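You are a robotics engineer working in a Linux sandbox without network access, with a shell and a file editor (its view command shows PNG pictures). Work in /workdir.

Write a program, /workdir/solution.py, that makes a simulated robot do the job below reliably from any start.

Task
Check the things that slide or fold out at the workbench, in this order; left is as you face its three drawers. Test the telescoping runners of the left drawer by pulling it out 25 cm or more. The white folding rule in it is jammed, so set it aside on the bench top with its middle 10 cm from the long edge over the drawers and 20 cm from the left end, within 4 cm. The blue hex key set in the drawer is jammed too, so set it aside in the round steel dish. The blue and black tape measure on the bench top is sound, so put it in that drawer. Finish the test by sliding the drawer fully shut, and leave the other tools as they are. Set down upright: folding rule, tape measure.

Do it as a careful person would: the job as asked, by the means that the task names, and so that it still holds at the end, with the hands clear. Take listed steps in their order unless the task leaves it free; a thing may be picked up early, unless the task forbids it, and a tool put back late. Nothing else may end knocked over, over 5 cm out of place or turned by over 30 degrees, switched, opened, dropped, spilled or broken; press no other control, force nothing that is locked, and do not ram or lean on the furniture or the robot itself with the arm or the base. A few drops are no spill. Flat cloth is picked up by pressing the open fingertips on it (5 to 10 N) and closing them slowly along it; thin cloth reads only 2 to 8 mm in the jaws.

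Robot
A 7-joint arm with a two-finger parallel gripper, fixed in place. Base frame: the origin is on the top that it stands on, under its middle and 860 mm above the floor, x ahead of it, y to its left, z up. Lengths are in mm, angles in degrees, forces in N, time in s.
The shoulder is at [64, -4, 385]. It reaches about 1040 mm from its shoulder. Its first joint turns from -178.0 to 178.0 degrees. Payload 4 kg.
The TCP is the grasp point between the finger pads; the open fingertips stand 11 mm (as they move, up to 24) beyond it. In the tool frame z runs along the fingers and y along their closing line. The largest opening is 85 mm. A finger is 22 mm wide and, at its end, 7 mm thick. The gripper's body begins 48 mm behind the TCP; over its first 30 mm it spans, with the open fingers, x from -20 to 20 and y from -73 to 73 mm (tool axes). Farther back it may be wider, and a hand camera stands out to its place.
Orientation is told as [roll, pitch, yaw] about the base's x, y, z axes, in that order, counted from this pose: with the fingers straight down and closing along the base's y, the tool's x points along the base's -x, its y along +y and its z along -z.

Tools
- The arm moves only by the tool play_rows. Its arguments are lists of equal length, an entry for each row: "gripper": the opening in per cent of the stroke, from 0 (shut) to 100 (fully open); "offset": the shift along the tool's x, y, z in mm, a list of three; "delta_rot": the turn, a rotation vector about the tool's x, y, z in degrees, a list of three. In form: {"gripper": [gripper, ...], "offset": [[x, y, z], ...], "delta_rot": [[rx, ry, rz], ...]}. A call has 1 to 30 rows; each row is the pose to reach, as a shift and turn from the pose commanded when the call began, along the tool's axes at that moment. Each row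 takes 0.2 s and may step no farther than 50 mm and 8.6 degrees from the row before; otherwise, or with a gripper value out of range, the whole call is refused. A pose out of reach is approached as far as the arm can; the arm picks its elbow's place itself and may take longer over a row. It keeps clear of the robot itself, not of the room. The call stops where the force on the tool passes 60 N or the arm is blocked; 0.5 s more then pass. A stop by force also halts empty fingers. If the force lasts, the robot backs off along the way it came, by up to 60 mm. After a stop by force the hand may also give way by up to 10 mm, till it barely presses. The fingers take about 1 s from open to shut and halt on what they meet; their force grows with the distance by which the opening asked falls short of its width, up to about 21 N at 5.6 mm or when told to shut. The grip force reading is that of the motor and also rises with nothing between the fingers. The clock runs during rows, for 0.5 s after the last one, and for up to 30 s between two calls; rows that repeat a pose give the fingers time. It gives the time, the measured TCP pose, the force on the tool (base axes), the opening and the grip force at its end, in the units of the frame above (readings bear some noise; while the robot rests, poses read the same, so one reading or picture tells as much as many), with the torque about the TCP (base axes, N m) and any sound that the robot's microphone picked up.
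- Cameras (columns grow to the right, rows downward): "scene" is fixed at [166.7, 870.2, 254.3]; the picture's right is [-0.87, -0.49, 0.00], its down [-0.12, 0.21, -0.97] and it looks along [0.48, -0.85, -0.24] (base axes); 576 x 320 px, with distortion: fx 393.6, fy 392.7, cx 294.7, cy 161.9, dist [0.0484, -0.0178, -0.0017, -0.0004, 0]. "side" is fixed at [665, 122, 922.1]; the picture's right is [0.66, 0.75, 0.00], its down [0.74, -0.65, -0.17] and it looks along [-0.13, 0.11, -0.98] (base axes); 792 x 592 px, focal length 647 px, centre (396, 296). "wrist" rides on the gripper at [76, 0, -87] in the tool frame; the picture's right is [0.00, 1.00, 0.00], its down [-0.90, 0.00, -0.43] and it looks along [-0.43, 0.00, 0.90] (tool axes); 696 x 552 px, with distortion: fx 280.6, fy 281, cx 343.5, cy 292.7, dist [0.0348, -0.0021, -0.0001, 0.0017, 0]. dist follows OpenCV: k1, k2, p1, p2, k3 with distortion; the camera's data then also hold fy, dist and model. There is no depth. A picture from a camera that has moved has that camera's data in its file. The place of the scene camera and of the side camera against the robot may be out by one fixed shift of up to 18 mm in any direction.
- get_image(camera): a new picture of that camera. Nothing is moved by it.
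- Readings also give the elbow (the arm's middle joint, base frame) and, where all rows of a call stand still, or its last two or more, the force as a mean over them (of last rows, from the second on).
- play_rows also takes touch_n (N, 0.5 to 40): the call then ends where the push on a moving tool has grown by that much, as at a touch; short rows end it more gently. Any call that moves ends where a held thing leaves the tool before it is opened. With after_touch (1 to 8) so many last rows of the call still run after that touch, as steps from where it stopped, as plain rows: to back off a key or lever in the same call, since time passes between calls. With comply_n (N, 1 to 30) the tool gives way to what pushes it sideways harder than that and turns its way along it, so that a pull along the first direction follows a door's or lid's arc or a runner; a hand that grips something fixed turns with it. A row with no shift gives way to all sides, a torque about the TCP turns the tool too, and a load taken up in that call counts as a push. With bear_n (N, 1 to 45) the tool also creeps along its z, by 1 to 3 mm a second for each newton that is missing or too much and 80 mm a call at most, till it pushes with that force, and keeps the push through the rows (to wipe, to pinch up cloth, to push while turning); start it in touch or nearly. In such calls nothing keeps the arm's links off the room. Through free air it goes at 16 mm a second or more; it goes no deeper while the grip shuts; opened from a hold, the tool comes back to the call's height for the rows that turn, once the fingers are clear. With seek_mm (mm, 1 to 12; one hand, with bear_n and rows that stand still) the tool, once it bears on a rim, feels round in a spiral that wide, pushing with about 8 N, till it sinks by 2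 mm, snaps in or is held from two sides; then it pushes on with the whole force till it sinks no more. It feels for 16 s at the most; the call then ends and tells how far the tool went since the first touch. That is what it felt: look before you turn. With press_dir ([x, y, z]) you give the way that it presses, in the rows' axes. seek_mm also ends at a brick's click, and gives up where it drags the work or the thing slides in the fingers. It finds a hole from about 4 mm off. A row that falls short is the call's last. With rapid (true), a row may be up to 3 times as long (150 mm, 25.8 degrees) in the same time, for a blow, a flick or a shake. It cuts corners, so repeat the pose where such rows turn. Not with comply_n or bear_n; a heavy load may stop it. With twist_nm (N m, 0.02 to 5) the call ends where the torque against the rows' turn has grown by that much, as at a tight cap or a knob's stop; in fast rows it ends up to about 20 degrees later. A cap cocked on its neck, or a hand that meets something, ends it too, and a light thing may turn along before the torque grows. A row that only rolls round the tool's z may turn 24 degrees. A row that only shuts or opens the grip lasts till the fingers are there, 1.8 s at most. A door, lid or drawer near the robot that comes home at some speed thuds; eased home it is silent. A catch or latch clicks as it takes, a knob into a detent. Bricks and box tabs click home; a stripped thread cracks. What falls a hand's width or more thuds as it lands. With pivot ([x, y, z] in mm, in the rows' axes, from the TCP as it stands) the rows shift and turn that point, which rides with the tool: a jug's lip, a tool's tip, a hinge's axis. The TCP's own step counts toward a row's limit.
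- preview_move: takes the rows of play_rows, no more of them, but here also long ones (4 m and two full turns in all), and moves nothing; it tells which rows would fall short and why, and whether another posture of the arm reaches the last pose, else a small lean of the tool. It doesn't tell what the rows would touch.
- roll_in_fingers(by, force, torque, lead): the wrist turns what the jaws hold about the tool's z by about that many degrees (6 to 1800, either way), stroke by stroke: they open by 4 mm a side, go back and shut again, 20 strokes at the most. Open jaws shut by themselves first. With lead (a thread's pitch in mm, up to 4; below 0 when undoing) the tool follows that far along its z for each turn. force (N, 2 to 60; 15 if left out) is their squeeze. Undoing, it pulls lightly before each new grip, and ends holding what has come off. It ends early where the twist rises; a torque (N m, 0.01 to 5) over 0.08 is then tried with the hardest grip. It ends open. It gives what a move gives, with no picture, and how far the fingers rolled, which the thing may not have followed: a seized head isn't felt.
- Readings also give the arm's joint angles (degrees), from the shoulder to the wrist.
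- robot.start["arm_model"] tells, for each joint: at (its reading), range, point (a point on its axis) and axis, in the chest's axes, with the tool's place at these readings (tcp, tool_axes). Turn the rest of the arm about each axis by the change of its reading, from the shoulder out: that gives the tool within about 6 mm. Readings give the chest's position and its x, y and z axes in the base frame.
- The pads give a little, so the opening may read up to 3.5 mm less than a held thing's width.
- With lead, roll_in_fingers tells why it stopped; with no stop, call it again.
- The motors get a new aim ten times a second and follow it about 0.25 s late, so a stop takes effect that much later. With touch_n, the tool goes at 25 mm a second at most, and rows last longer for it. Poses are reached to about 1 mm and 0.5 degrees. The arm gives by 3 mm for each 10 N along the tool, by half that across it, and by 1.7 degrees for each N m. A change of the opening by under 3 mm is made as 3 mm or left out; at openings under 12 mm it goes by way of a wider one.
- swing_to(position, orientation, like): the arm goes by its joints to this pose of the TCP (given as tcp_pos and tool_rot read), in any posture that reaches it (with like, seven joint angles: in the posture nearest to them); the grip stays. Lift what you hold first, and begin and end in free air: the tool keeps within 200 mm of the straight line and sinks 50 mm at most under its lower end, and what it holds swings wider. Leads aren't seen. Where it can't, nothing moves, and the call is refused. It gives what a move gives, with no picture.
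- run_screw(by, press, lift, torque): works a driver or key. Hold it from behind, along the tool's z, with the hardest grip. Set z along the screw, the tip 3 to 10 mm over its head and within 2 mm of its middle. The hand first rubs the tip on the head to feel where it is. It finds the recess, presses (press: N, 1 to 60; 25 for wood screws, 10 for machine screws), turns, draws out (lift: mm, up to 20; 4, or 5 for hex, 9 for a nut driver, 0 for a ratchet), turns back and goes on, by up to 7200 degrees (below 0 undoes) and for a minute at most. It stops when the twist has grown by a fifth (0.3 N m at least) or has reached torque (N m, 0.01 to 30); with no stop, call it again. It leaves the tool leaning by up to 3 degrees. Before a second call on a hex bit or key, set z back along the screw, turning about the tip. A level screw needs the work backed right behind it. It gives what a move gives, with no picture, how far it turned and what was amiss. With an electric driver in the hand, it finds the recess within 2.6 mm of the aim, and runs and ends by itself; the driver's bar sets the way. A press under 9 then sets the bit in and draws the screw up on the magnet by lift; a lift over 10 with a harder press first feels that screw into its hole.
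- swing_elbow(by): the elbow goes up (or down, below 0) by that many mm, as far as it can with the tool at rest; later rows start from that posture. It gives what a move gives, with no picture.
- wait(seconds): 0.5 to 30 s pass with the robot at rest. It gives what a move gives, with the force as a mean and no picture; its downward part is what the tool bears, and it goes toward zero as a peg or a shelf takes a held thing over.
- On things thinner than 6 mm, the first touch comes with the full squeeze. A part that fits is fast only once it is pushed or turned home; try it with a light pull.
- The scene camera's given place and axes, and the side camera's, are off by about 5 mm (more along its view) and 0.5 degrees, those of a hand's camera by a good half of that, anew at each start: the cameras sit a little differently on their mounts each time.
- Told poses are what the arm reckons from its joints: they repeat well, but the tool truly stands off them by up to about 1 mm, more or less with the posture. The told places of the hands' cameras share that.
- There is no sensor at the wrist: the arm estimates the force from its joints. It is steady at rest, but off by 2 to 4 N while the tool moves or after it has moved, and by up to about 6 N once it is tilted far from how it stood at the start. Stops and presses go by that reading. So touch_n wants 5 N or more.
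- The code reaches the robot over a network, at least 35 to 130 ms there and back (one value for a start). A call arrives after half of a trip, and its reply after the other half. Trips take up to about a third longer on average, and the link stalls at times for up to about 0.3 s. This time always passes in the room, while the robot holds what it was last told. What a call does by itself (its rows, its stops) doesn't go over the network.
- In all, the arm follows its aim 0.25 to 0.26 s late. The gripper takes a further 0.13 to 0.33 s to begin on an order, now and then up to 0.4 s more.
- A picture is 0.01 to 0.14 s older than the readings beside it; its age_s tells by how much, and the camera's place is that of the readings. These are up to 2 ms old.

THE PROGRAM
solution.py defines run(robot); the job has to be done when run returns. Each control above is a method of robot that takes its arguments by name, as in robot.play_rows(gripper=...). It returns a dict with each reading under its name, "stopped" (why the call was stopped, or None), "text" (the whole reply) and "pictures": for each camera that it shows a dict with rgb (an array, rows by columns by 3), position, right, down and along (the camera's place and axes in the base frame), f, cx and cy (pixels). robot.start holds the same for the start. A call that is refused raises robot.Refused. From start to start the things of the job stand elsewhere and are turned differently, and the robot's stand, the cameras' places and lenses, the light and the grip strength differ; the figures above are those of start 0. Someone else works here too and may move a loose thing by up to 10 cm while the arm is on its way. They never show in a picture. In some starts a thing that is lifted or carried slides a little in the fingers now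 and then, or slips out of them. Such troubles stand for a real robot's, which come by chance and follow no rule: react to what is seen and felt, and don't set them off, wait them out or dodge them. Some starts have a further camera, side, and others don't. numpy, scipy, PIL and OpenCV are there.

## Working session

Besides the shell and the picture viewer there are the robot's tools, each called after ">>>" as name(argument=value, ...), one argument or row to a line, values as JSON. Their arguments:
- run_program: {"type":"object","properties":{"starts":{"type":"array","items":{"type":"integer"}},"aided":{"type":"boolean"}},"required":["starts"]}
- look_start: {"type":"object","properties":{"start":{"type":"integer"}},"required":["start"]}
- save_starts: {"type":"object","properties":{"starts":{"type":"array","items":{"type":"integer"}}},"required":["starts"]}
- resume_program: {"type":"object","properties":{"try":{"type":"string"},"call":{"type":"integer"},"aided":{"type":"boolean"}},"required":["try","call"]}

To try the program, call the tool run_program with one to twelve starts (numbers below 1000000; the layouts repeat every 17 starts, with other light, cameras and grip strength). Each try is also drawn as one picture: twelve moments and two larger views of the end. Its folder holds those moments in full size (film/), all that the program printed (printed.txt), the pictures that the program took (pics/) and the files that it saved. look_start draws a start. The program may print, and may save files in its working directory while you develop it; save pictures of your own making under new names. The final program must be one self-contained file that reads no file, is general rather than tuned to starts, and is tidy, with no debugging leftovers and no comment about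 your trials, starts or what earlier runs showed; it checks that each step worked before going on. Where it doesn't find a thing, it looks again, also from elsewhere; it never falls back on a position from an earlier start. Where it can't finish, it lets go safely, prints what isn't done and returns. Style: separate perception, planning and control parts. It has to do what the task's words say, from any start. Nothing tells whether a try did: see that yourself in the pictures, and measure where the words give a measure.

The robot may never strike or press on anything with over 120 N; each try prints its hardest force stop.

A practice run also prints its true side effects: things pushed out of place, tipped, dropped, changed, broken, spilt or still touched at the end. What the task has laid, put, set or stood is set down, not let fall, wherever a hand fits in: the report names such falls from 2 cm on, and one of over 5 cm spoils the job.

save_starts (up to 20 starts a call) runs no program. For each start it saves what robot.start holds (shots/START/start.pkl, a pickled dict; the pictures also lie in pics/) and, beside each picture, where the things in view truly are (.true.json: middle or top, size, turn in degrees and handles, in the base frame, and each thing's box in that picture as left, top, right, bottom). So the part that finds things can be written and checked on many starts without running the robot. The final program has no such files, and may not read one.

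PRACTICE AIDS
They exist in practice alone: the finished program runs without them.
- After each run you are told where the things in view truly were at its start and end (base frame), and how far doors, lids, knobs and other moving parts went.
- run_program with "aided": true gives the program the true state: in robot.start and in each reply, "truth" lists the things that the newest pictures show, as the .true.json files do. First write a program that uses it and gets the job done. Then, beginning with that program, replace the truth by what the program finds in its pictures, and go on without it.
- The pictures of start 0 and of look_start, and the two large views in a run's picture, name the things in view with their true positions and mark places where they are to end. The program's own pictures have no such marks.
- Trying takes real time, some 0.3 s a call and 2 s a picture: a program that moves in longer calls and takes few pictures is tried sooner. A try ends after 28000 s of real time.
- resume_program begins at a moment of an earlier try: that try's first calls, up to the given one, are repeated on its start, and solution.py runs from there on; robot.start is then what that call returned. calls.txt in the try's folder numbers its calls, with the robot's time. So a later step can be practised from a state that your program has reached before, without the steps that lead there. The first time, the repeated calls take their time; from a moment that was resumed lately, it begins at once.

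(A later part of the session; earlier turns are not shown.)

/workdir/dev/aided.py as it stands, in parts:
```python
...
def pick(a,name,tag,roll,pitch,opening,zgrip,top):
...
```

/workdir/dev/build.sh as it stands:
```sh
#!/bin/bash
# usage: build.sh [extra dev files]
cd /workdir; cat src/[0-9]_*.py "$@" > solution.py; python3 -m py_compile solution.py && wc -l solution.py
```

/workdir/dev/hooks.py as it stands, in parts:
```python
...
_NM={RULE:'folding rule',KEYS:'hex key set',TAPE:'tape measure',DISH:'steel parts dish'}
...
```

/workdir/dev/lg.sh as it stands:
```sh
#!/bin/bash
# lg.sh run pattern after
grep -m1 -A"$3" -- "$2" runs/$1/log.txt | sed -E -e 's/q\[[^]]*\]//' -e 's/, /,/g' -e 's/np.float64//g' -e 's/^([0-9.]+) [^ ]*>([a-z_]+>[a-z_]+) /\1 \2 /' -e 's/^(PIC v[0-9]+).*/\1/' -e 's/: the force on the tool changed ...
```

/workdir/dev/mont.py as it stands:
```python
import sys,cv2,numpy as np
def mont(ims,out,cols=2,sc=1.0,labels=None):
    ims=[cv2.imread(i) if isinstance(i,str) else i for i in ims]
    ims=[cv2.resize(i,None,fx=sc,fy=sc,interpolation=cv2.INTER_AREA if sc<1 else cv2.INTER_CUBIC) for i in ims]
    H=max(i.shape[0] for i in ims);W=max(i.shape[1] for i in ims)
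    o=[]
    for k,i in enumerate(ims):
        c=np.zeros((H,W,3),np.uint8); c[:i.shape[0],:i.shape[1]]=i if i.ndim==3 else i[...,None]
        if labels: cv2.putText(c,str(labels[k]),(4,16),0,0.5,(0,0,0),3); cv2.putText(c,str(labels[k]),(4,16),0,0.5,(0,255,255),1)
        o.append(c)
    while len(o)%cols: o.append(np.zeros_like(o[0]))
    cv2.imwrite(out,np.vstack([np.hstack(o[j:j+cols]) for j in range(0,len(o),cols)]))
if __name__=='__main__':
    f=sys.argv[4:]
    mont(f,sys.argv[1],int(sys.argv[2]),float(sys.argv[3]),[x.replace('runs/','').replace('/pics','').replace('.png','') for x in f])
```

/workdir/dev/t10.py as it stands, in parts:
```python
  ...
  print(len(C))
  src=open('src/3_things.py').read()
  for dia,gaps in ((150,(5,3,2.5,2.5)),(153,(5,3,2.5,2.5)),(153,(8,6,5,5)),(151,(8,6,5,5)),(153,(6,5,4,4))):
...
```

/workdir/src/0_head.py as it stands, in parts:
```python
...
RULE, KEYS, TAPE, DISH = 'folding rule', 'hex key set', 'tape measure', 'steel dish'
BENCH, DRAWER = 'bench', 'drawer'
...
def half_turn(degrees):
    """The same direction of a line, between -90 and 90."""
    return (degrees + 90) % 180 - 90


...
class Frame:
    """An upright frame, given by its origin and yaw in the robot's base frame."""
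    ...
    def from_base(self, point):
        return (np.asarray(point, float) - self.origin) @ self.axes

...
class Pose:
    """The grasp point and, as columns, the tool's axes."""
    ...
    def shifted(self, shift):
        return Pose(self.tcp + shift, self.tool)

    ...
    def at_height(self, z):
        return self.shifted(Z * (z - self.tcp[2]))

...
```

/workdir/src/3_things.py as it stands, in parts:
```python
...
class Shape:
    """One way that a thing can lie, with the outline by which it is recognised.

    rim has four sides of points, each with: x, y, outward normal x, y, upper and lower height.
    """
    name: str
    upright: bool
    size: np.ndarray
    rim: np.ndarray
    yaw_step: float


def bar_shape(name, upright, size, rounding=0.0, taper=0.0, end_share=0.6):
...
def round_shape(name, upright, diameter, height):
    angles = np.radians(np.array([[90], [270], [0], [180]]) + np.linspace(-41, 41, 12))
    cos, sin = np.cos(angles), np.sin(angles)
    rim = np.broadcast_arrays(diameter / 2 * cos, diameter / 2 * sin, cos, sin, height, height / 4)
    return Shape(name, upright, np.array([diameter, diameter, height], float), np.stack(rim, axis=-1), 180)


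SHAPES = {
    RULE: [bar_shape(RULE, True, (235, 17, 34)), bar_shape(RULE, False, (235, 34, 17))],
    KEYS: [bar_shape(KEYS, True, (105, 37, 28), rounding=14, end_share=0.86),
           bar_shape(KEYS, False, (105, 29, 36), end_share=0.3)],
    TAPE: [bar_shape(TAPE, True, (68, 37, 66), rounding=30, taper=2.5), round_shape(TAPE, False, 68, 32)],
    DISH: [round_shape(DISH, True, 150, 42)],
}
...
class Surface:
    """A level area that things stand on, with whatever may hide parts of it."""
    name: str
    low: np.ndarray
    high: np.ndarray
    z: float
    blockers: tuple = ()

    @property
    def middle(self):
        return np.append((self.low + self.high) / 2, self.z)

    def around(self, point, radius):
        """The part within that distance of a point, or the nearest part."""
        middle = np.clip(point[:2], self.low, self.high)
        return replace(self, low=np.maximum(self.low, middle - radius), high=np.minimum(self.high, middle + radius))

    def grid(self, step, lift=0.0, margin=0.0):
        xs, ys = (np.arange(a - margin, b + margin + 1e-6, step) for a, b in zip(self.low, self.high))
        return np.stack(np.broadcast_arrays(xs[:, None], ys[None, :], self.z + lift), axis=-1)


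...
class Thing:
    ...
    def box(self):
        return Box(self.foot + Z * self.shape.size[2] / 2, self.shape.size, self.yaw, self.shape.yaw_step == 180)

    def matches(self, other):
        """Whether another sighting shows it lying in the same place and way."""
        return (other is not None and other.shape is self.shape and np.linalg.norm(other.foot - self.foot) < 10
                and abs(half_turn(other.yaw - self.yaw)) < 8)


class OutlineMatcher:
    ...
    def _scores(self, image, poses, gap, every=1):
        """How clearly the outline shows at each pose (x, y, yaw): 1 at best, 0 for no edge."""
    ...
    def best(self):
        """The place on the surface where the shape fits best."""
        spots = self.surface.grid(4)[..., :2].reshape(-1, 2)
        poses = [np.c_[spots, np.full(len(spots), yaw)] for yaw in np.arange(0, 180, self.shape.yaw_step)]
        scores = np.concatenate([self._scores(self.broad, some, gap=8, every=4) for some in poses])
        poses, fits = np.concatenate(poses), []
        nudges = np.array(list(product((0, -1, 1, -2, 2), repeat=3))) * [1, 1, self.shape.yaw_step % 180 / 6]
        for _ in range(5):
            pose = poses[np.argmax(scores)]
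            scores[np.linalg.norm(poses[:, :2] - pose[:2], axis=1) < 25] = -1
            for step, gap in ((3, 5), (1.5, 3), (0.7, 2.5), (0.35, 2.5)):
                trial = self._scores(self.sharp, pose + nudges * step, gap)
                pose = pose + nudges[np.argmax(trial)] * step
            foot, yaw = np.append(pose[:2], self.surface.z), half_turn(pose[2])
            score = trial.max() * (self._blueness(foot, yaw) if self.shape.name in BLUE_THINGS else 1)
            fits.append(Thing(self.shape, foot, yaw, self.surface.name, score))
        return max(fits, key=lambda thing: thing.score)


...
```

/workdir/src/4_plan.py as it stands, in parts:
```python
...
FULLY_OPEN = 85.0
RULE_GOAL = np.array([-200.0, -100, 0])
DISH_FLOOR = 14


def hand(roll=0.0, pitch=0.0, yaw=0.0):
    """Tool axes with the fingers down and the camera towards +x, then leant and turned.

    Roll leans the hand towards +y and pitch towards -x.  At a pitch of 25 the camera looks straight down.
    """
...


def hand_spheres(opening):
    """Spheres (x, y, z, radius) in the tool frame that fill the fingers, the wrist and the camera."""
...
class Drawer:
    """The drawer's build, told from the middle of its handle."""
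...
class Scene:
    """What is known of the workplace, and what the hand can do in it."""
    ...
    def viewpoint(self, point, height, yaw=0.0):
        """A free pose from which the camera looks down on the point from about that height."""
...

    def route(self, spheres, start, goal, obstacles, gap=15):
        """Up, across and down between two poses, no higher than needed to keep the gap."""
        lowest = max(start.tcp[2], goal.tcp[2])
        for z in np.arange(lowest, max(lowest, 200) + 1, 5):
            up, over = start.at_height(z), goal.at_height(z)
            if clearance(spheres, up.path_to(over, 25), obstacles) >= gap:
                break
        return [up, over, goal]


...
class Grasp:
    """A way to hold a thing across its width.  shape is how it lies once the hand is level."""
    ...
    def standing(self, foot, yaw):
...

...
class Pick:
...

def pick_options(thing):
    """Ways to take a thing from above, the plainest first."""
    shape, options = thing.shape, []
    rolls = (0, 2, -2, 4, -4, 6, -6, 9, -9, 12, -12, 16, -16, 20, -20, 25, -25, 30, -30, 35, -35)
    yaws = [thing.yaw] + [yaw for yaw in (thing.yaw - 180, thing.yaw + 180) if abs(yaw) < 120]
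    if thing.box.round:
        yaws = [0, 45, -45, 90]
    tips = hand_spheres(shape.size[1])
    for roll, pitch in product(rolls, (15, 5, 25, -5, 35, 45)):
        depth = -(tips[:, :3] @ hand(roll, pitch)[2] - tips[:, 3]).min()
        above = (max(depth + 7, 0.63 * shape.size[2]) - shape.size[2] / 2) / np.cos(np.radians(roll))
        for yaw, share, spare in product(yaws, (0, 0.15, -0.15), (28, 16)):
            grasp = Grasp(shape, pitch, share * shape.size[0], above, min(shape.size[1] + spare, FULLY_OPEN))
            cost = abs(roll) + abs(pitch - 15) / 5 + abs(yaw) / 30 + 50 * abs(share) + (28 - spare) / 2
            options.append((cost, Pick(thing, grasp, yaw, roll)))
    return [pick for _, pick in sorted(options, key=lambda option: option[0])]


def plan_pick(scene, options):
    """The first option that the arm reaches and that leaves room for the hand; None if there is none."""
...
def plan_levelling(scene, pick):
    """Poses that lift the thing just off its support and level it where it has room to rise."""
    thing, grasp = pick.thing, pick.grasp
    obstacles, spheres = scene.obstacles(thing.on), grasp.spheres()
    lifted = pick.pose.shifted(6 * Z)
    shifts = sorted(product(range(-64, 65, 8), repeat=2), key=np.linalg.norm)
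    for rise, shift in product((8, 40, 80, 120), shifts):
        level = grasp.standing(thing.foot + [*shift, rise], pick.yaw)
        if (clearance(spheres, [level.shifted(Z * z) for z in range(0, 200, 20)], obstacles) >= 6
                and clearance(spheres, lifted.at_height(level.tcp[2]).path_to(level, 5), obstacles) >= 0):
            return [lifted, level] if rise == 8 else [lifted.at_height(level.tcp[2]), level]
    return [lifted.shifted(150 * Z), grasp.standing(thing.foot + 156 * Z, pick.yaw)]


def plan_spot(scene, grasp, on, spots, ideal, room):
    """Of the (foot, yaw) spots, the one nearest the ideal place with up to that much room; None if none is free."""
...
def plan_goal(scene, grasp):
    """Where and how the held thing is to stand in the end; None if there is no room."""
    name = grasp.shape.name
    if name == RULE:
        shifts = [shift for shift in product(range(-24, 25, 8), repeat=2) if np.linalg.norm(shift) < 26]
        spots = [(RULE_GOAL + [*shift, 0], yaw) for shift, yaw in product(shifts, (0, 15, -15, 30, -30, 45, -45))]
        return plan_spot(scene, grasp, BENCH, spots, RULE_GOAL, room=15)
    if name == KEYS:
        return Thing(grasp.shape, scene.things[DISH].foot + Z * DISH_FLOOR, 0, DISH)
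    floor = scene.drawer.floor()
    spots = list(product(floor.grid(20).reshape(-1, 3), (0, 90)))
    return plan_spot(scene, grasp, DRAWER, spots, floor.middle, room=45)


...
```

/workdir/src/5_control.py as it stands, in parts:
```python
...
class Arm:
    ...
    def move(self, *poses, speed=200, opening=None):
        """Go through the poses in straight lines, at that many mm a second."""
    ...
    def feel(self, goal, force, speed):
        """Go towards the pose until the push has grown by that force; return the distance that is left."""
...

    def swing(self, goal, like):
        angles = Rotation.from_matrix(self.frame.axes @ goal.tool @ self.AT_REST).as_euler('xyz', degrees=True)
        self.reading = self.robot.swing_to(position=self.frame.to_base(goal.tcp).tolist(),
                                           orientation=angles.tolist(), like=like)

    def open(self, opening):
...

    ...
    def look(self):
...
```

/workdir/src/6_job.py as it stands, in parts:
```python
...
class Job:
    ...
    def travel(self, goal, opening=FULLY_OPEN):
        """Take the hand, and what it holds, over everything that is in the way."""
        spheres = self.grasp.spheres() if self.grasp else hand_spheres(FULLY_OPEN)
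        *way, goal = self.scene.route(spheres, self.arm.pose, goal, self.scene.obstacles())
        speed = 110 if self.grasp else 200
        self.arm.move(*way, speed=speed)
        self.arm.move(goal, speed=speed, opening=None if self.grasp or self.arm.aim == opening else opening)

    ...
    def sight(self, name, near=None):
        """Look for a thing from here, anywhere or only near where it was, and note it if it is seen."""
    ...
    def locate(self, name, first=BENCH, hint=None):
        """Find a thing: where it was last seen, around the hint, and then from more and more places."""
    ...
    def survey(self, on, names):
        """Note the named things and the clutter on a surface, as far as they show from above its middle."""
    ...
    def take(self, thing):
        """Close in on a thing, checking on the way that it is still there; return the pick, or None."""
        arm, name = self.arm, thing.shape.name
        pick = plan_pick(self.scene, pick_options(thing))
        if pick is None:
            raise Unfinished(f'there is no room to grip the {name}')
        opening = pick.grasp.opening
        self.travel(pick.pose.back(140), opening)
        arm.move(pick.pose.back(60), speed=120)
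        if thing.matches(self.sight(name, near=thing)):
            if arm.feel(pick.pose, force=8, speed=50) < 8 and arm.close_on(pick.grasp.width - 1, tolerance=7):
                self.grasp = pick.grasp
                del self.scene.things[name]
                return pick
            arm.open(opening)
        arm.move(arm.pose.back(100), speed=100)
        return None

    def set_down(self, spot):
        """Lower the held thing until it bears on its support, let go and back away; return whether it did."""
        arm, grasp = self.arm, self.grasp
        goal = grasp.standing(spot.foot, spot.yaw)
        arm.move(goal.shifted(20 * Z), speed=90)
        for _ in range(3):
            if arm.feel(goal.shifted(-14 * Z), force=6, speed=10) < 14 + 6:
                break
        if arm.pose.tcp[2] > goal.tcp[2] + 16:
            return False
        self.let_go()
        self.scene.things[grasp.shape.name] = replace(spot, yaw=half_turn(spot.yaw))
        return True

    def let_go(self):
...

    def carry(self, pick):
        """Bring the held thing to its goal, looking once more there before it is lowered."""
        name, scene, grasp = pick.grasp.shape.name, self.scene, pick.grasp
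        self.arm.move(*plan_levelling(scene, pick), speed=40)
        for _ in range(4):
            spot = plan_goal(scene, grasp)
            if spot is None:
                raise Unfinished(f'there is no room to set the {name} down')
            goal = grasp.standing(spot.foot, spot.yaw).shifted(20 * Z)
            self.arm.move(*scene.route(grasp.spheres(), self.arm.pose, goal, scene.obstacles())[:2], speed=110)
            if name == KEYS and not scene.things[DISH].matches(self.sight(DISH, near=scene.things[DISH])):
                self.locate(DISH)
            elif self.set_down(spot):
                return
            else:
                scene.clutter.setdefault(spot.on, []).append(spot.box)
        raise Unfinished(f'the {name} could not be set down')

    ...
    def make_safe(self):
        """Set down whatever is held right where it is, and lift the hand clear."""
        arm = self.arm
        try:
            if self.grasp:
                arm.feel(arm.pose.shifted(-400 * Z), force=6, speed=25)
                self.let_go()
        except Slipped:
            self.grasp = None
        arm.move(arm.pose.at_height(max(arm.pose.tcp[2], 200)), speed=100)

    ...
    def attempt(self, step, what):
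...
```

```bash
cd /workdir && grep -n "plan_goal" runs/009_start27/log.txt; dev/lg.sh 009_start27 "plan_goal (\[-3" 26
```

```text
59:  plan_goal ([-200.0, -100.0, 0.0], 0) [0.2s]
89:  plan_goal ([-448.0, -137.0, 14.0], 0) [0.0s]
121:  plan_goal ([-409.0, 154.0, -158.0], 0) [0.4s]
128:  plan_goal ([-309.0, 174.0, -158.0], 0) [0.4s]
135:  plan_goal ([-229.0, 174.0, -158.0], 0) [0.5s]
142:  plan_goal ([-389.0, 94.0, -158.0], 90) [0.5s]
  plan_goal ([-309.0,174.0,-158.0],0) [0.4s]
154.8 carry>move [558.4,288.2,-35.4] [0.1,15.2,-179.8] F[0.1,-2.9,-2.5] op 32.1   
156.5 carry>move [659.0,308.7,-35.3] [-0.3,14.9,-179.9] F[2.1,-0.5,-3.4] op 32.1   
157.8 set_down>move [659.0,310.3,-95.3] [0.2,15.0,-179.8] F[0.4,-2.1,1.5] op 32.1   
158.9 set_down>feel [658.0,309.9,-95.4] [0.3,14.9,-179.8] F[-0.5,-1.7,-1.8] op 32.1  stopped in row 3 TOUCH
160.2 set_down>feel [658.2,310.1,-95.4] [0.3,14.9,-179.8] F[1.4,-1.2,-2.0] op 32.1  stopped in row 3 TOUCH
161.4 set_down>feel [658.2,310.1,-95.4] [0.2,15.0,-179.8] F[1.5,-0.9,-2.2] op 32.1  stopped in row 3 TOUCH
  plan_goal ([-229.0,174.0,-158.0],0) [0.5s]
163.3 carry>move [657.3,309.6,-36.2] [0.3,14.9,-179.8] F[2.3,-1.7,-2.1] op 32.1   
164.6 carry>move [739.2,308.9,-34.6] [-0.2,15.1,-180.0] F[1.0,-1.0,-5.9] op 32.1   
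166.0 set_down>move [739.2,310.5,-95.6] [-0.1,15.1,-179.9] F[1.9,-1.9,0.2] op 32.1   
167.2 set_down>feel [738.3,309.9,-95.9] [0.0,15.0,-179.9] F[0.5,-2.6,-1.6] op 32.1  stopped in row 4 TOUCH
168.6 set_down>feel [738.2,309.9,-95.9] [-0.1,15.0,-180.0] F[1.3,-1.4,-3.5] op 32.1  stopped in row 4 TOUCH
169.9 set_down>feel [738.4,309.9,-95.9] [-0.1,15.0,-179.9] F[-0.9,-2.9,-2.5] op 32.1  stopped in row 4 TOUCH
  plan_goal ([-389.0,94.0,-158.0],90) [0.5s]
171.7 carry>move [738.8,309.9,-31.4] [-0.1,15.1,-180.0] F[0.1,-2.3,-3.1] op 32.1   
175.0 carry>move [579.0,229.1,-28.8] [-0.1,14.8,-89.9] F[1.5,-0.2,-2.7] op 32.1   
176.4 set_down>move [578.9,229.1,-95.3] [-0.1,14.9,-89.9] F[0.9,-0.7,1.0] op 32.1   
177.5 set_down>feel [578.4,228.9,-95.3] [-0.1,14.9,-90.0] F[1.3,-1.5,-1.3] op 32.1  stopped in row 3 TOUCH
178.7 set_down>feel [578.9,229.3,-95.2] [0.0,15.0,-89.9] F[1.9,-1.5,-2.2] op 32.1  stopped in row 3 TOUCH
179.9 set_down>feel [578.5,229.3,-95.2] [-0.1,14.9,-89.9] F[0.8,-1.4,-2.0] op 32.1  stopped in row 4 TOUCH
181.0 make_safe>feel [579.0,230.0,-95.3] [0.0,15.0,-89.9] F[1.0,-1.8,-2.1] op 32.1  stopped in row 2 TOUCH
182.3 let_go>open [578.5,228.5,-95.5] [0.0,15.0,-89.9] F[0.4,-1.1,0.0] op 65.7   
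183.7 let_go>move [578.4,216.0,-47.2] [0.0,15.0,-89.9] F[0.8,-2.3,-0.8] op 65.7   
186.8 make_safe>move [578.9,215.0,200.2] [0.1,15.0,-89.9] F[2.5,-0.7,-1.6] op 65.7   
190.0 travel>move [496.8,415.9,200.1] [-0.1,14.6,179.8] F[0.2,-1.2,0.1] op 65.7   
191.5 travel>move [497.6,416.7,38.7] [0.2,15.2,-179.7] F[-0.1,-1.8,-1.1] op 46.8   
```

```bash
cd /workdir && ls runs/009_start27 | tr '\n' ' '; cat runs/009_start27/printed.txt; dev/lg.sh 009_start27 "PIC v15" 24; grep -n "find_thing tape" runs/009_start27/log.txt | cut -c1-160
```

```text
calls.txt film film.png log.txt pics printed.txt solution.py v01.json v01.png v02.json v02.png v03.json v03.png v04.json v04.png v05.json v05.png v06.json v06.png v07.json v07.png v08.json v08.png v09.json v09.png v10.json v10.png v11.json v11.png v12.json v12.png v13.json v13.png v14.json v14.png v15.json v15.png v16.json v16.png v17.json v17.png v18.json v18.png Not done: putting the tape measure in the drawer (the tape measure could not be set down).
slips 0 pics 18 []
PIC v15
  find_thing tape measure on bench up=True [680.0,-82.0,33.0] yaw -1 score 0.89 true ([680.0,-80.0,33.0],180.0,1) ERR 2 [0.1s]
  plan_pick {'roll': 0,'yaw': -1,'pitch': 15,'along': 0,'above': 9,'op': (65.0)} [0.0s]
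131.0 travel>move [623.8,-86.8,177.1] [0.1,24.9,-175.0] F[2.7,-2.5,0.4] op 85.2   
132.0 travel>move [642.8,-81.7,176.2] [0.1,15.0,179.1] F[-0.3,-2.4,-1.5] op 85.2   
133.2 travel>move [643.8,-81.2,177.1] [0.1,15.1,178.6] F[-0.1,-2.7,-2.9] op 65.1   
134.6 take>move [665.2,-80.7,99.3] [0.0,14.9,178.6] F[1.6,-4.3,-0.9] op 65.1   
PIC v16
  find_thing tape measure on bench up=True [680.0,-82.0,33.0] yaw -2 score 0.73 true ([680.0,-80.0,33.0],180.0,1) ERR 2 [0.1s]
137.7 take>feel [678.9,-81.9,42.0] [0.0,14.9,179.1] F[1.0,-1.3,-0.6] op 65.1   
139.2 close_on>open [678.9,-81.6,42.0] [-0.1,14.9,179.1] F[1.7,-0.6,-0.4] op 32.1   
  plan_levelling [[-288.0,-217.0,48.0],[-288.0,-217.0,50.0]] [0.0s]
140.0 carry>move [679.2,-82.1,46.3] [-0.1,14.8,178.6] F[0.8,-1.3,-2.2] op 32.1   
140.7 carry>move [679.5,-82.5,49.7] [-0.3,15.3,178.6] F[0.8,-1.8,-3.8] op 32.1   
  plan_goal ([-409.0,154.0,-158.0],0) [0.4s]
142.5 carry>move [679.6,-81.9,95.5] [-0.3,15.3,178.6] F[0.7,-2.7,-3.4] op 32.1   
146.6 carry>move [558.0,288.3,93.5] [0.2,14.9,-179.9] F[0.9,-1.1,-3.7] op 32.1   
149.4 set_down>move [558.9,289.6,-97.3] [0.0,15.3,-179.5] F[1.9,-2.1,-2.1] op 32.1   
150.6 set_down>feel [558.7,289.3,-95.4] [0.1,15.2,-179.5] F[1.9,-1.6,-4.0] op 32.1  stopped in row 3 TOUCH
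151.7 set_down>feel [558.9,289.4,-95.4] [0.1,15.2,-179.5] F[1.8,-1.0,-4.4] op 32.1  stopped in row 3 TOUCH
153.0 set_down>feel [559.0,289.7,-95.3] [0.1,15.2,-179.8] F[1.3,-2.1,-4.5] op 32.1  stopped in row 4 TOUCH
  plan_goal ([-309.0,174.0,-158.0],0) [0.4s]
154.8 carry>move [558.4,288.2,-35.4] [0.1,15.2,-179.8] F[0.1,-2.9,-2.5] op 32.1   
156.5 carry>move [659.0,308.7,-35.3] [-0.3,14.9,-179.9] F[2.1,-0.5,-3.4] op 32.1   
157.8 set_down>move [659.0,310.3,-95.3] [0.2,15.0,-179.8] F[0.4,-2.1,1.5] op 32.1   
11:  find_thing tape measure on bench up=True [679.0, -81.0, 33.0] yaw 5 score 0.74 true ([680.0, -80.0, 33.0], 180.0, 1) ERR 1 [0.2s]
108:  find_thing tape measure on bench up=True [680.0, -82.0, 33.0] yaw -1 score 0.89 true ([680.0, -80.0, 33.0], 180.0, 1) ERR 2 [0.1s]
115:  find_thing tape measure on bench up=True [680.0, -82.0, 33.0] yaw -2 score 0.73 true ([680.0, -80.0, 33.0], 180.0, 1) ERR 2 [0.1s]
```

```bash
cd /workdir && grep -n -E " (149\.4|150\.6|146\.6|140\.7|142\.5)" runs/009_start27/calls.txt | cut -c1-140; head -3 runs/009_start27/calls.txt | cut -c1-200
cat > solution.py <<'E'
def run(robot):
    print(robot.start['tcp_pos'], robot.start['ft_force'])
    r=robot.get_image(camera='wrist')
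    print([(t['name'],t.get('centre'),t.get('tilt')) for t in r['truth'] if 'tape' in t['name']])
    r=robot.play_rows(gripper=[0]*10,offset=[[0,0,2*i] for i in range(1,11)],delta_rot=[[0,0,0]]*10,touch_n=6)
    print(r['text'])
    r=robot.get_image(camera='wrist')
    print([(t['name'],t.get('centre'),t.get('tilt')) for t in r['truth'] if 'tape' in t['name']])
E
```

```text
94:94 140.7 s play_rows
95:95 142.5 s play_rows
96:96 146.6 s play_rows
97:97 149.4 s play_rows
98:98 150.6 s play_rows
1 1.2 s play_rows
2 10.7 s swing_to
3 10.7 s get_image
```

>>> resume_program(
  try="009_start27",
  call=97,
  aided=true,
)

```text
start 27: the program ran to its end; ended at 151 s after 3 calls; force stops 0; side effects: tape is still touched; picture: runs/010_start27/film.png
truly, at the start (base frame, mm): left bench drawer middle [630.0, -66.0, -130.0], slid to 0.0 (shut 0.0, open 330.0); steel parts dish middle [520.0, 0.0, 21.0], turned 180.0 degrees; tape measure middle [680.0, -80.0, 33.0], turned 180.0 degrees; short perch rail middle [260.0, -185.0, 19.0], turned -179.0 degrees
truly, at the end (base frame, mm): left bench drawer middle [630.0, 229.0, -130.0], slid to 295.8 (shut 0.0, open 330.0); folding rule middle [776.0, 35.0, 17.0], turned -180.0 degrees; hex key set middle [521.0, -2.0, 28.0], turned -180.0 degrees; steel parts dish middle [520.0, 0.0, 21.0], turned 180.0 degrees; tape measure middle [560.0, 289.0, -127.0], turned -180.0 degrees; left drawer of the workbench top [630.0, 241.0, -161.0], turned 180.0 degrees; pliers middle [719.0, 223.0, -153.0], turned 180.0 degrees
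truly, parts that move: left bench drawer slides from 0 (shut) to 330 (open) mm: 0 at the start, 0 to 295.8 on the way, 295.8 at the end; middle bench drawer slides from 0 (shut) to 330 (open) mm: 0 at the start, 0 to 0 on the way, 0 at the end
[558.8, 289.6, -97.1] [1.9, -2.1, -2.1]
[('tape measure', [560.0, 290.0, -128.0], 1)]
time_s: 150.6
tcp_pos: [558.5, 289.4, -95.6]
tool_rot: [0.1, 15.2, -179.5]
ft_force: [1.6, -3.0, -1.9]
moment: [0.47, 0.32, 0.38]
opening: 32.1
grasp_force: 19.6
joint angles: [38.0, 74.1, 5.5, 86.9, 29.0, 7.8, -64.8]
elbow: [381.9, 245.0, 499.0]
joints allow a turn about the tool's z of: [200.0, -280.0]
chest position: [-0.0, 0.1, 384.8]
chest axes: [[1.0, 0.0, 0.0], [0.0, 1.0, 0.0], [0.0, 0.0, 1.0]]
stopped in row 3: the force on the tool changed by as much as was asked; the commanded pose now lies on the row's line, as far along as the tool got
[('tape measure', [560.0, 289.0, -127.0], 1)]
```

```bash
cd /workdir && n=$(grep -n -m1 "^MOVED" runs/009_start30/log.txt | cut -d: -f1); sed -n "$((n-12)),$((n+12))p" runs/009_start30/log.txt | sed -E -e 's/q\[[^]]*\]//' -e 's/, /,/g' -e 's/np.float64//g' -e 's/^([0-9.]+) [^ ]*>([a-z_]+>[a-z_]+) /\1 \2 /' | cut -c1-150; grep -n -E " 81\.8| 7[0-9]\.[0-9] " runs/009_start30/calls.txt; grep -E "find_bench |find_handle" runs/009_start30/log.txt | head -3; grep -B3 -A3 "left the tool" runs/009_start30/log.txt | cut -c1-130
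```

```text
140.9 travel>move [759.9,41.5,148.5] [-0.2,15.1,-179.7] F[3.0,0.3,-0.6] op 61.9   
142.1 travel>move [716.3,40.0,149.1] [0.1,24.9,179.9] F[3.1,1.4,-0.5] op 61.9   
143.4 travel>move [716.3,40.1,149.2] [0.1,24.9,-179.6] F[5.3,0.6,0.9] op 85.2   
PIC v14 ide>bring>locate>inspect>sight>look>look
  find_thing folding rule on bench up=False [773.0,42.0,8.0] yaw 0 score 0.97 true ([771.0,41.0,9.0],-180.0,90) ERR 2 [0.6s]
  plan_pick {'roll': 0,'yaw': 0,'pitch': 15,'along': 0,'above': 23,'op': (62.0)} [0.0s]
144.9 travel>move [716.2,40.7,166.4] [0.1,24.9,-179.6] F[3.5,0.0,-1.3] op 85.2   
145.9 travel>move [736.8,41.8,166.6] [-0.1,15.0,-179.5] F[3.3,-0.2,-0.3] op 85.2   
147.2 travel>move [736.9,41.9,167.5] [-0.1,15.1,-179.5] F[4.3,-0.3,-1.0] op 61.9   
149.3 take>move [756.9,41.9,89.7] [-0.1,15.1,-179.5] F[5.1,1.0,-0.7] op 61.9   
PIC v15 et_rule_aside>bring>take>sight>look>look
  find_thing folding rule on bench up=False [773.0,42.0,8.0] yaw 0 score 0.96 true ([771.0,41.0,9.0],-180.0,90) ERR 2 [0.7s]
MOVED folding rule [771.0,41.0,9.0] -> [762.0,-8.0,8.0] -180.0 90
153.1 take>feel [775.2,41.6,36.6] [0.5,14.9,-179.9] F[2.2,0.8,5.5] op 62.4   
154.9 close_on>open [772.9,41.5,31.5] [0.1,15.0,-179.8] F[4.9,0.2,0.4] op 0.0   
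MOVED folding rule [764.0,4.0,9.0] -> [762.0,-15.0,9.0] 175.0 90
156.7 take>open [772.9,41.8,31.4] [0.1,15.0,-179.8] F[5.0,0.4,0.7] op 61.9   
159.2 take>move [747.5,41.9,127.8] [0.1,15.0,-179.8] F[2.8,-0.6,-1.4] op 61.9   
160.2 travel>move [747.2,42.5,148.7] [0.1,15.0,-179.8] F[3.7,-0.4,-1.4] op 61.9   
161.2 travel>move [716.6,41.2,150.4] [0.3,25.0,-179.9] F[4.1,1.3,0.6] op 61.9   
162.4 travel>move [716.1,42.0,148.4] [-0.2,24.6,-179.6] F[4.2,0.3,-0.2] op 85.2   
PIC v16 ide>bring>locate>inspect>sight>look>look
  find_thing folding rule on bench up=False [765.0,-14.0,8.0] yaw -5 score 0.97 true ([762.0,-15.0,9.0],175.0,90) ERR 3 [0.5s]
164.0 travel>move [708.0,-10.5,149.3] [-0.1,25.3,175.4] F[4.4,0.6,-0.9] op 85.2   
PIC v17 ide>bring>locate>inspect>sight>look>look
39:39 70.1 s play_rows
40:40 71.4 s play_rows
41:41 72.8 s play_rows
42:42 72.9 s get_image
43:43 77.0 s play_rows
44:44 78.6 s play_rows
45:45 79.4 s play_rows
47:47 81.8 s play_rows
  find_bench ([972.8, 141.2, 0.0], np.float64(0.2)) [0.2s]
  find_handle [634.5, 167.3, -108.2] [0.5s]
  find_handle [634.4, 167.3, -107.8] [0.5s]
79.4 set_rule_aside>bring>carry>move [693.6, 344.7, -121.9] [-4.0, 15.1, 178.9] F[5.1, 0.2, -1.4] op 16.8 q[27.0, 88.0, -10.0, 47.
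80.2 set_rule_aside>bring>carry>move [694.1, 337.1, -117.9] [-0.2, 14.6, -179.6] F[3.3, -0.6, -1.2] op 16.8 q[28.0, 89.0, -9.0, 45
  plan_goal ([-200.0, -100.0, 0.0], 0) [0.1s]
81.8 set_rule_aside>bring>carry>move [694.0, 338.2, -6.8] [0.1, 15.0, -179.5] F[2.9, 0.8, 1.9] op 0.0 q[28.0, 76.0, -9.0, 54.0, 25
83.2 set_rule_aside>bring>open [693.8, 338.0, -6.9] [-0.1, 15.2, -179.6] F[2.7, -1.5, 0.3] op 40.0 q[28.0, 76.0, -8.0, 55.0, 25.0,
84.1 set_rule_aside>bring>locate>travel>move [694.9, 338.2, 29.0] [0.0, 15.1, -179.5] F[4.0, -0.2, -0.8] op 40.0 q[28.0, 72.0, -9.
85.4 set_rule_aside>bring>locate>travel>move [635.7, 338.5, 29.0] [-0.1, 24.9, -179.9] F[4.5, 0.1, -0.4] op 40.0 q[41.0, 64.0, 8.0
```

```bash
cd /workdir && python3 - <<'E'
import re
def sub(f,a,b,n=1):
    s=open(f).read(); assert s.count(a)>=1,(f,a); open(f,'w').write(s.replace(a,b) if n==0 else s.replace(a,b,n))
# dish: looser outline
sub('src/3_things.py',"""    rim has four sides of points, each with: x, y, outward normal x, y, upper and lower height.
""","""    rim has four sides of points, each with: x, y, outward normal x, y, upper and lower height.
    slack is how far the outline of a wide thing may seem to lie off its true place.
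""")
sub('src/3_things.py',"    yaw_step: float\n","    yaw_step: float\n    slack: float = 0.0\n")
sub('src/3_things.py',"np.stack(rim, axis=-1), 180)","np.stack(rim, axis=-1), 180, diameter / 60)")
sub('src/3_things.py',"trial = self._scores(self.sharp, pose + nudges * step, gap)","trial = self._scores(self.sharp, pose + nudges * step, gap + self.shape.slack)")
sub('src/3_things.py',"True, 150, 42","True, 151, 42")
# planning
sub('src/4_plan.py',"DISH_FLOOR = 14\n","DISH_FLOOR = 14\nMOST_SLIDE = 30\nOVERHANG = 72\n")
sub('src/4_plan.py','''def pick_options(thing):
    """Ways to take a thing from above, the plainest first."""
    shape, options = thing.shape, []
''','''def grip_height(shape, tool):
    """How far above a thing's middle to grip it, so that the fingertips stay clear of its support."""
    tips = hand_spheres(shape.size[1])
    depth = -(tips[:, :3] @ tool[2] - tips[:, 3]).min()
    return max(depth + 7, 0.63 * shape.size[2]) - shape.size[2] / 2


def righting_options(thing):
    """Ways to take a thing that lies on its side, so that it stands once the hand is level again."""
    if thing.shape.upright or thing.shape.name != RULE or thing.on != BENCH or abs(thing.yaw) < 60:
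        return []
    shape = SHAPES[RULE][0]
    along = (thing.foot[1] - OVERHANG / 2) / abs(np.sin(np.radians(thing.yaw)))
    return [Pick(thing, Grasp(shape, pitch, along, grip_height(shape, hand(0, pitch)), 45), thing.yaw % 180 - 180, -90)
            for pitch in (45, 50, 55) if -95 < along < 0]


def pick_options(thing):
    """Ways to take a thing from above, the plainest first."""
    shape, options = thing.shape, []
''')
sub('src/4_plan.py','''    tips = hand_spheres(shape.size[1])
    for roll, pitch in product(rolls, (15, 5, 25, -5, 35, 45)):
        depth = -(tips[:, :3] @ hand(roll, pitch)[2] - tips[:, 3]).min()
        above = (max(depth + 7, 0.63 * shape.size[2]) - shape.size[2] / 2) / np.cos(np.radians(roll))
''','''    for roll, pitch in product(rolls, (15, 5, 25, -5, 35, 45)):
        above = grip_height(shape, hand(roll, pitch)) / np.cos(np.radians(roll))
''')
sub('src/4_plan.py',"    for rise, shift in product((8, 40, 80, 120), shifts):","    for rise, shift in product((40, 80, 120) if pick.rights else (8, 40, 80, 120), shifts):")
sub('src/4_plan.py','''    @property
    def pose(self):
        return self.grasp.pose(self.thing.box.centre, self.yaw, self.roll)
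''','''    @property
    def pose(self):
        return self.grasp.pose(self.thing.box.centre, self.yaw, self.roll)

    @property
    def rights(self):
        """Whether it turns a lying thing upright."""
        return self.grasp.shape.upright and not self.thing.shape.upright
''')
sub('src/4_plan.py','''    name = grasp.shape.name
    if name == RULE:
        shifts = [shift for shift in product(range(-24, 25, 8), repeat=2) if np.linalg.norm(shift) < 26]
''','''    name = grasp.shape.name
    if name == RULE and not grasp.shape.upright:
        feet = [np.array([x, OVERHANG - grasp.shape.size[0] / 2, 0]) for x in range(-700, -100, 20)]
        spots = [(foot, TESTYAW) for foot in feet if plan_pick(scene, righting_options(Thing(grasp.shape, foot, 90, BENCH)))]
        return plan_spot(scene, grasp, BENCH, spots, RULE_GOAL, room=30)
    if name == RULE:
        shifts = [shift for shift in product(range(-21, 22, 7), repeat=2) if np.linalg.norm(shift) < 23]
''')
sub('src/4_plan.py','''    def route(self, spheres, start, goal, obstacles, gap=15):
        """Up, across and down between two poses, no higher than needed to keep the gap."""
        lowest = max(start.tcp[2], goal.tcp[2])
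''','''    def route(self, start, goal, grasp=None):
        """Up, across and down between two poses, no higher than the hand and its load need."""
        spheres, gap = (grasp.spheres(), MOST_SLIDE) if grasp else (hand_spheres(FULLY_OPEN), 15)
        obstacles, lowest = self.obstacles(), max(start.tcp[2], goal.tcp[2])
''')
# job
sub('src/6_job.py','''        spheres = self.grasp.spheres() if self.grasp else hand_spheres(FULLY_OPEN)
        *way, goal = self.scene.route(spheres, self.arm.pose, goal, self.scene.obstacles())
''','''        *way, goal = self.scene.route(self.arm.pose, goal, self.grasp)
''')
sub('src/6_job.py','''        pick = plan_pick(self.scene, pick_options(thing))
''','''        pick = plan_pick(self.scene, righting_options(thing)) or plan_pick(self.scene, pick_options(thing))
''')
sub('src/6_job.py','''        if thing.matches(self.sight(name, near=thing)):
            if arm.feel(pick.pose, force=8, speed=50) < 8 and''','''        if pick.rights or thing.matches(self.sight(name, near=thing)):
            if arm.feel(pick.pose, force=8, speed=50) < 4 and''')
sub('src/6_job.py','''        """Lower the held thing until it bears on its support, let go and back away; return whether it did."""
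        arm, grasp = self.arm, self.grasp
        goal = grasp.standing(spot.foot, spot.yaw)
        arm.move(goal.shifted(20 * Z), speed=90)
        for _ in range(3):
            if arm.feel(goal.shifted(-14 * Z), force=6, speed=10) < 14 + 6:
                break
        if arm.pose.tcp[2] > goal.tcp[2] + 16:
            return False
        self.let_go()
        self.scene.things[grasp.shape.name] = replace(spot, yaw=half_turn(spot.yaw))
        return True
''','''        """Lower the held thing until it bears on its support, let go and back away."""
        grasp = self.grasp
        goal = grasp.standing(spot.foot, spot.yaw)
        self.arm.move(goal.shifted(MOST_SLIDE * Z), speed=90)
        self.arm.land(goal.shifted(-16 * Z), speed=14)
        self.let_go()
        self.scene.things[grasp.shape.name] = replace(spot, yaw=half_turn(spot.yaw))
''')
sub('src/6_job.py','''            goal = grasp.standing(spot.foot, spot.yaw).shifted(20 * Z)
            self.arm.move(*scene.route(grasp.spheres(), self.arm.pose, goal, scene.obstacles())[:2], speed=110)
            if name == KEYS and not scene.things[DISH].matches(self.sight(DISH, near=scene.things[DISH])):
                self.locate(DISH)
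            elif self.set_down(spot):
                return
            else:
                scene.clutter.setdefault(spot.on, []).append(spot.box)
''','''            goal = grasp.standing(spot.foot, spot.yaw).shifted(MOST_SLIDE * Z)
            self.arm.move(*scene.route(self.arm.pose, goal, grasp)[:2], speed=110)
            if name != KEYS or scene.things[DISH].matches(self.sight(DISH, near=scene.things[DISH])):
                self.set_down(spot)
                return
            self.locate(DISH)
''')
sub('src/6_job.py',"arm.feel(arm.pose.shifted(-400 * Z), force=6, speed=25)","arm.land(arm.pose.shifted(-400 * Z), speed=25)")
sub('src/5_control.py','''    def swing(self''','''    def land(self, goal, speed):
        """Sink towards the pose until a light touch stops the tool twice at the same place."""
        left = np.inf
        for _ in range(6):
            before, left = left, self.feel(goal, force=6, speed=speed)
            if left < 3 or before - left < 2.5:
                return

    def swing(self''')
E
cat > dev/scen.py <<'E'

# ==== scenario helper ====
def make_job(robot, origin, yaw, handle, travel):
    job=Job(robot); fr=Frame(np.array(origin,float),yaw); job.arm.frame=fr; job.scene=Scene(fr)
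    job.scene.drawer=Drawer(fr.from_base(handle),travel); job.shut_views=-340
    job.arm.aim=job.arm.opening
    return job
def tell(job,name):
    t=_ST['truth'].get(_NM[name]); print(name,t and (t['centre'],t['yaw'],t['tilt']))
E
cat > dev/s1.py <<'E'
TESTYAW=90
def _run(robot):
    job=make_job(robot,[972.8,141.2,0],0.2,[634.5,167.3,-108.2],296)
    job.arm.move(job.arm.pose.at_height(150),opening=85)
    job.survey(BENCH,(DISH,TAPE)); job.survey(DRAWER,(RULE,KEYS))
    job.attempt(job.set_rule_aside,'rule'); tell(job,RULE)
E
dev/build.sh dev/hooks.py dev/scen.py dev/s1.py
```

```text
1194 solution.py
```

>>> resume_program(
  try="009_start30",
  call=48,
  aided=true,
)

```text
start 30: the program ran to its end; ended at 168 s after 47 calls; force stops 0; side effects: folding rule tipped; picture: runs/011_start30/film.png
truly, at the start (base frame, mm): left bench drawer middle [630.0, -66.0, -130.0], slid to 0.0 (shut 0.0, open 330.0); steel parts dish middle [520.0, 0.0, 21.0], turned 180.0 degrees; tape measure middle [680.0, -80.0, 33.0], turned 180.0 degrees; short perch rail middle [260.0, -185.0, 19.0], turned -179.0 degrees
truly, at the end (base frame, mm): 
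truly, parts that move: left bench drawer slides from 0 (shut) to 330 (open) mm: 0 at the start, 0 to 300.6 on the way, 300.6 at the end; right screw slides from 0 (shut) to 28 (open) mm: 0 at the start, 0 to 0 on the way, 0 at the end; drill chuck turns from 0 (shut) to 360 (open) degrees: 0 at the start, 0 to 0 on the way, 0 at the end; drill trigger slides from 0 (shut) to 8 (open) mm: -0 at the start, -0 to -0 on the way, -0 at the end; right nail slides from 0 (shut) to 24 (open) mm: 0 at the start, 0 to 0 on the way, 0 at the end; left nail slides from 0 (shut) to 24 (open) mm: 0 at the start, 0 to 0 on the way, 0 at the end
folding rule ([776.0, 40.0, 17.0], -1.0, 180)
slips 0 pics 6 []
```

```bash
cd /workdir && dev/lg.sh 011_start30 "plan_pick {" 52 | grep -v "plan_pick None" | grep -v "'roll': -90" | cut -c1-130; python3 dev/mont.py view/a.png 2 0.9 runs/011_start30/v05.png runs/011_start30/v06.png runs/009_start32/v09.png runs/011_start30/v03.png
```

```text
  plan_pick {'roll': 0,'yaw': 2,'pitch': 15,'along': 0,'above': 23,'op': (62.0)} [0.0s]
100.0 travel>move [642.3,322.7,5.7] [0.3,24.9,-178.1] F[1.6,1.4,0.8] op 85.2   
101.1 travel>move [663.9,319.7,6.5] [-0.3,15.0,-178.1] F[1.6,-1.9,-0.6] op 85.2   
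102.4 travel>move [663.9,320.4,7.1] [0.4,15.0,-177.9] F[4.6,-1.3,1.0] op 62.4   
103.8 take>move [684.2,321.5,-70.6] [-0.5,15.1,-177.9] F[4.1,-0.2,-0.8] op 62.4   
PIC v04
  find_thing folding rule on drawer up=False [701.0,321.0,-152.0] yaw 2 score 0.98 true ([698.0,321.0,-152.0],-178.0,90) ERR 3 [0.
107.8 take>feel [699.9,320.6,-128.5] [0.1,15.0,-177.7] F[2.7,0.2,-0.9] op 62.4   
109.4 close_on>open [699.7,320.7,-127.9] [0.1,15.0,-177.7] F[1.8,1.5,0.7] op 34.0   
  plan_levelling [[-272.0,181.0,-123.0],[-272.0,181.0,-121.0]] [0.0s]
110.2 carry>move [699.9,320.9,-123.5] [0.1,15.0,-177.7] F[3.4,0.2,-0.4] op 34.0   
111.0 carry>move [699.3,322.0,-120.5] [0.2,15.0,-178.2] F[2.1,0.2,0.1] op 34.0   
  plan_goal ([-240.0,-46.0,0.0],90) [0.1s]
113.6 carry>move [699.3,321.0,67.1] [0.1,14.9,-178.2] F[4.9,0.9,-1.9] op 34.0   
117.0 carry>move [733.1,94.7,67.3] [-0.1,15.0,-89.8] F[4.0,0.0,-2.6] op 34.0   
117.8 set_down>move [733.1,95.1,61.5] [0.0,15.0,-89.8] F[4.2,-0.9,-1.5] op 34.0   
121.1 land>feel [733.7,95.1,33.2] [0.0,15.1,-89.8] F[2.4,-0.3,-1.0] op 34.0  stopped in row 13 TOUCH
122.3 land>feel [734.2,95.0,33.2] [0.0,15.1,-89.8] F[3.9,-1.0,0.5] op 34.0  stopped in row 3 TOUCH
123.7 let_go>open [733.3,95.4,33.1] [0.0,15.1,-89.8] F[2.2,-0.4,-0.1] op 61.9   
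125.1 let_go>move [733.6,82.1,81.9] [0.2,15.1,-89.7] F[4.0,-0.3,-1.6] op 61.9   
127.8 travel>move [733.6,82.3,327.4] [0.1,15.1,-89.7] F[3.2,0.9,0.5] op 61.9   
129.7 travel>move [732.4,85.7,328.2] [-2.0,15.2,-81.9] F[2.7,-1.8,0.4] op 61.9   
130.9 travel>move [731.5,86.3,328.4] [-1.9,15.2,-81.4] F[2.9,-1.5,0.9] op 85.2   
```

View /workdir/view/a.png

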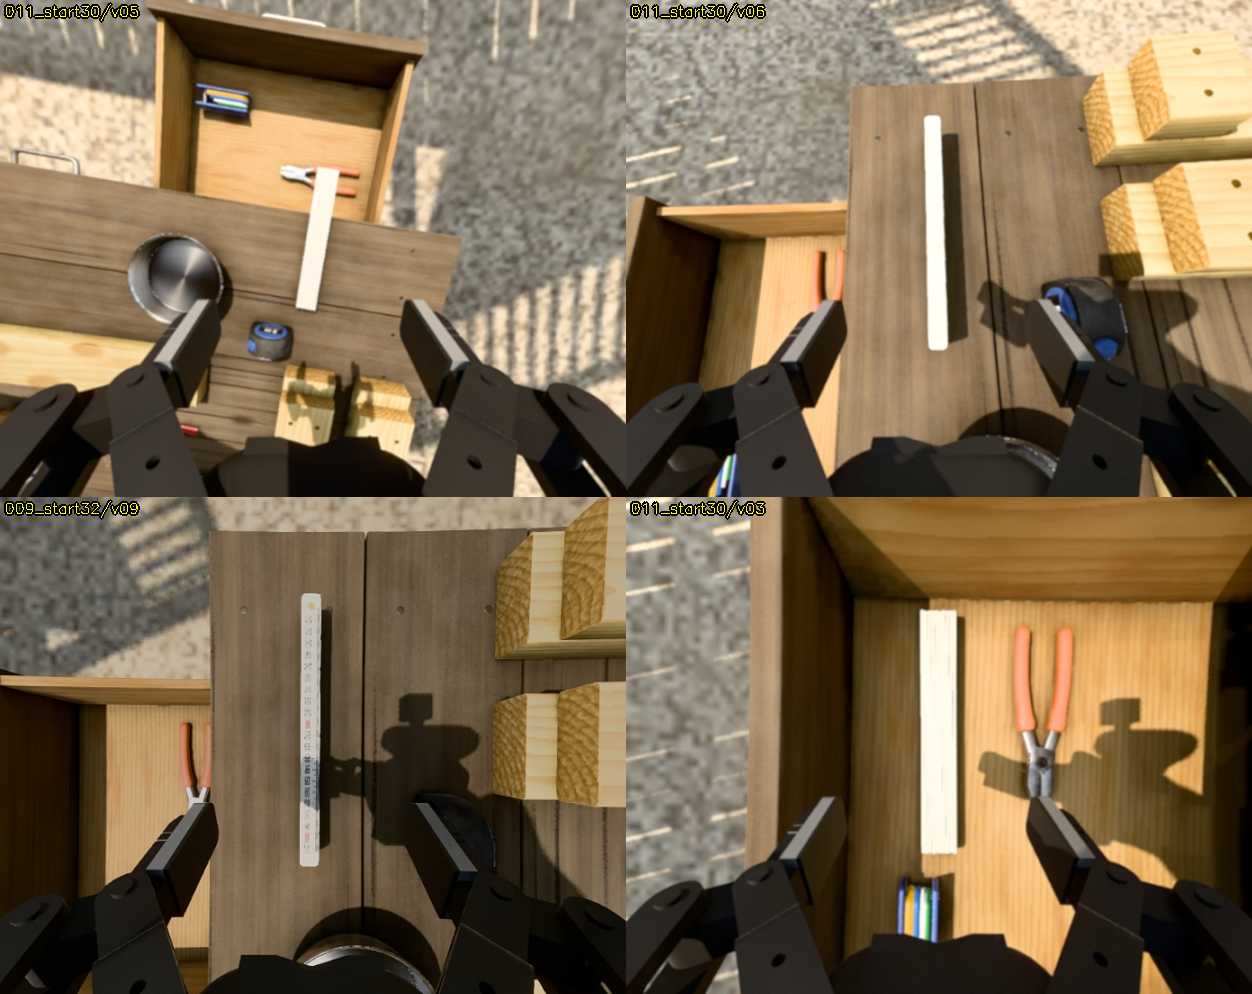

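```bash
cd /workdir && cat > dev/s2.py <<'E'
TESTYAW=90
def _run(robot):
    job=make_job(robot,[970,140,0],0.,[630,167.3,-108.2],296); arm=job.arm; arm.aim=0
    for side in (1,):
        arm.move(Pose(np.array([-220.,-90,120]),hand(0,15,20)))
        arm.move(Pose(np.array([-220.,-90,62]),hand(60*side,15,20)))
        arm.open(85); arm.move(arm.pose.at_height(150))
        arm.move(job.scene.viewpoint(np.array([-220.,-100,0]),260)); arm.look(); tell(job,TAPE)
        c=arm.frame.from_base(_ST['truth']['tape measure']['centre'])*[1,1,0]
        arm.move(job.scene.viewpoint(c,160)); arm.look()
        print(_ST['truth']['tape measure'])
E
dev/build.sh dev/hooks.py dev/scen.py dev/s2.py
```

```text
1199 solution.py
```

>>> resume_program(
  try="009_start27",
  call=95,
  aided=true,
)

```text
start 27: the program ran to its end; ended at 154 s after 8 calls; force stops 0; side effects: tape tipped; picture: runs/012_start27/film.png
truly, at the start (base frame, mm): left bench drawer middle [630.0, -66.0, -130.0], slid to 0.0 (shut 0.0, open 330.0); steel parts dish middle [520.0, 0.0, 21.0], turned 180.0 degrees; tape measure middle [680.0, -80.0, 33.0], turned 180.0 degrees; short perch rail middle [260.0, -185.0, 19.0], turned -179.0 degrees
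truly, at the end (base frame, mm): left bench drawer middle [630.0, 229.0, -130.0], slid to 295.8 (shut 0.0, open 330.0); folding rule middle [776.0, 36.0, 17.0], turned -180.0 degrees; hex key set middle [521.0, -2.0, 28.0], turned -180.0 degrees; steel parts dish middle [520.0, 0.0, 21.0], turned 180.0 degrees; tape measure middle [850.0, -49.0, 16.0], turned 175.0 degrees; left drawer of the workbench top [630.0, 241.0, -161.0], turned 180.0 degrees; perch foot with nails middle [760.0, -280.0, 34.0], turned -90.0 degrees; perch foot with screws middle [890.0, -280.0, 34.0], turned -90.0 degrees; cordless drill middle [604.0, -430.0, 96.0], turned -172.0 degrees
truly, parts that move: left bench drawer slides from 0 (shut) to 330 (open) mm: 0 at the start, 0 to 295.8 on the way, 295.8 at the end; middle bench drawer slides from 0 (shut) to 330 (open) mm: 0 at the start, 0 to 0 on the way, 0 at the end
tape measure ([850.0, -49.0, 16.0], 175.0, 90)
{'name': 'tape measure', 'centre': [850.0, -49.0, 16.0], 'size': [72.0, 32.0, 67.0], 'yaw': 175.0, 'tilt': 90, 'foot_top_z': [0.0, 32.0], 'held': None}
slips 0 pics 2 ['MOVED tape measure [681.0, -82.0, 87.0] -> [751.0, 51.0, 111.0] -160.0 1', 'MOVED tape measure [751.0, 51.0, 111.0] -> [756.0, 45.0, 64.0] -160.0 61', 'MOVED tape measure [756.0, 45.0, 64.0] -> [749.0, 63.0, 55.0] -156.0 81', 'MOVED tape measure [749.0, 63.0, 55.0] -> [812.0, -46.0, 33.0] 175.0 111', 'MOVED tape measure [812.0, -46.0, 33.0] -> [850.0, -49.0, 16.0] 175.0 90']
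```

```bash
cd /workdir && python3 - <<'E'
import sys; sys.path.insert(0,'dev')
from mont import mont
import cv2
a=cv2.imread('runs/012_start27/v01.png'); b=cv2.imread('runs/012_start27/v02.png')
mont([a,cv2.resize(b[130:406,170:518],None,fx=2,fy=2,interpolation=cv2.INTER_CUBIC)],'view/a.png',2,0.9)
E
```

```text
(no output)
```

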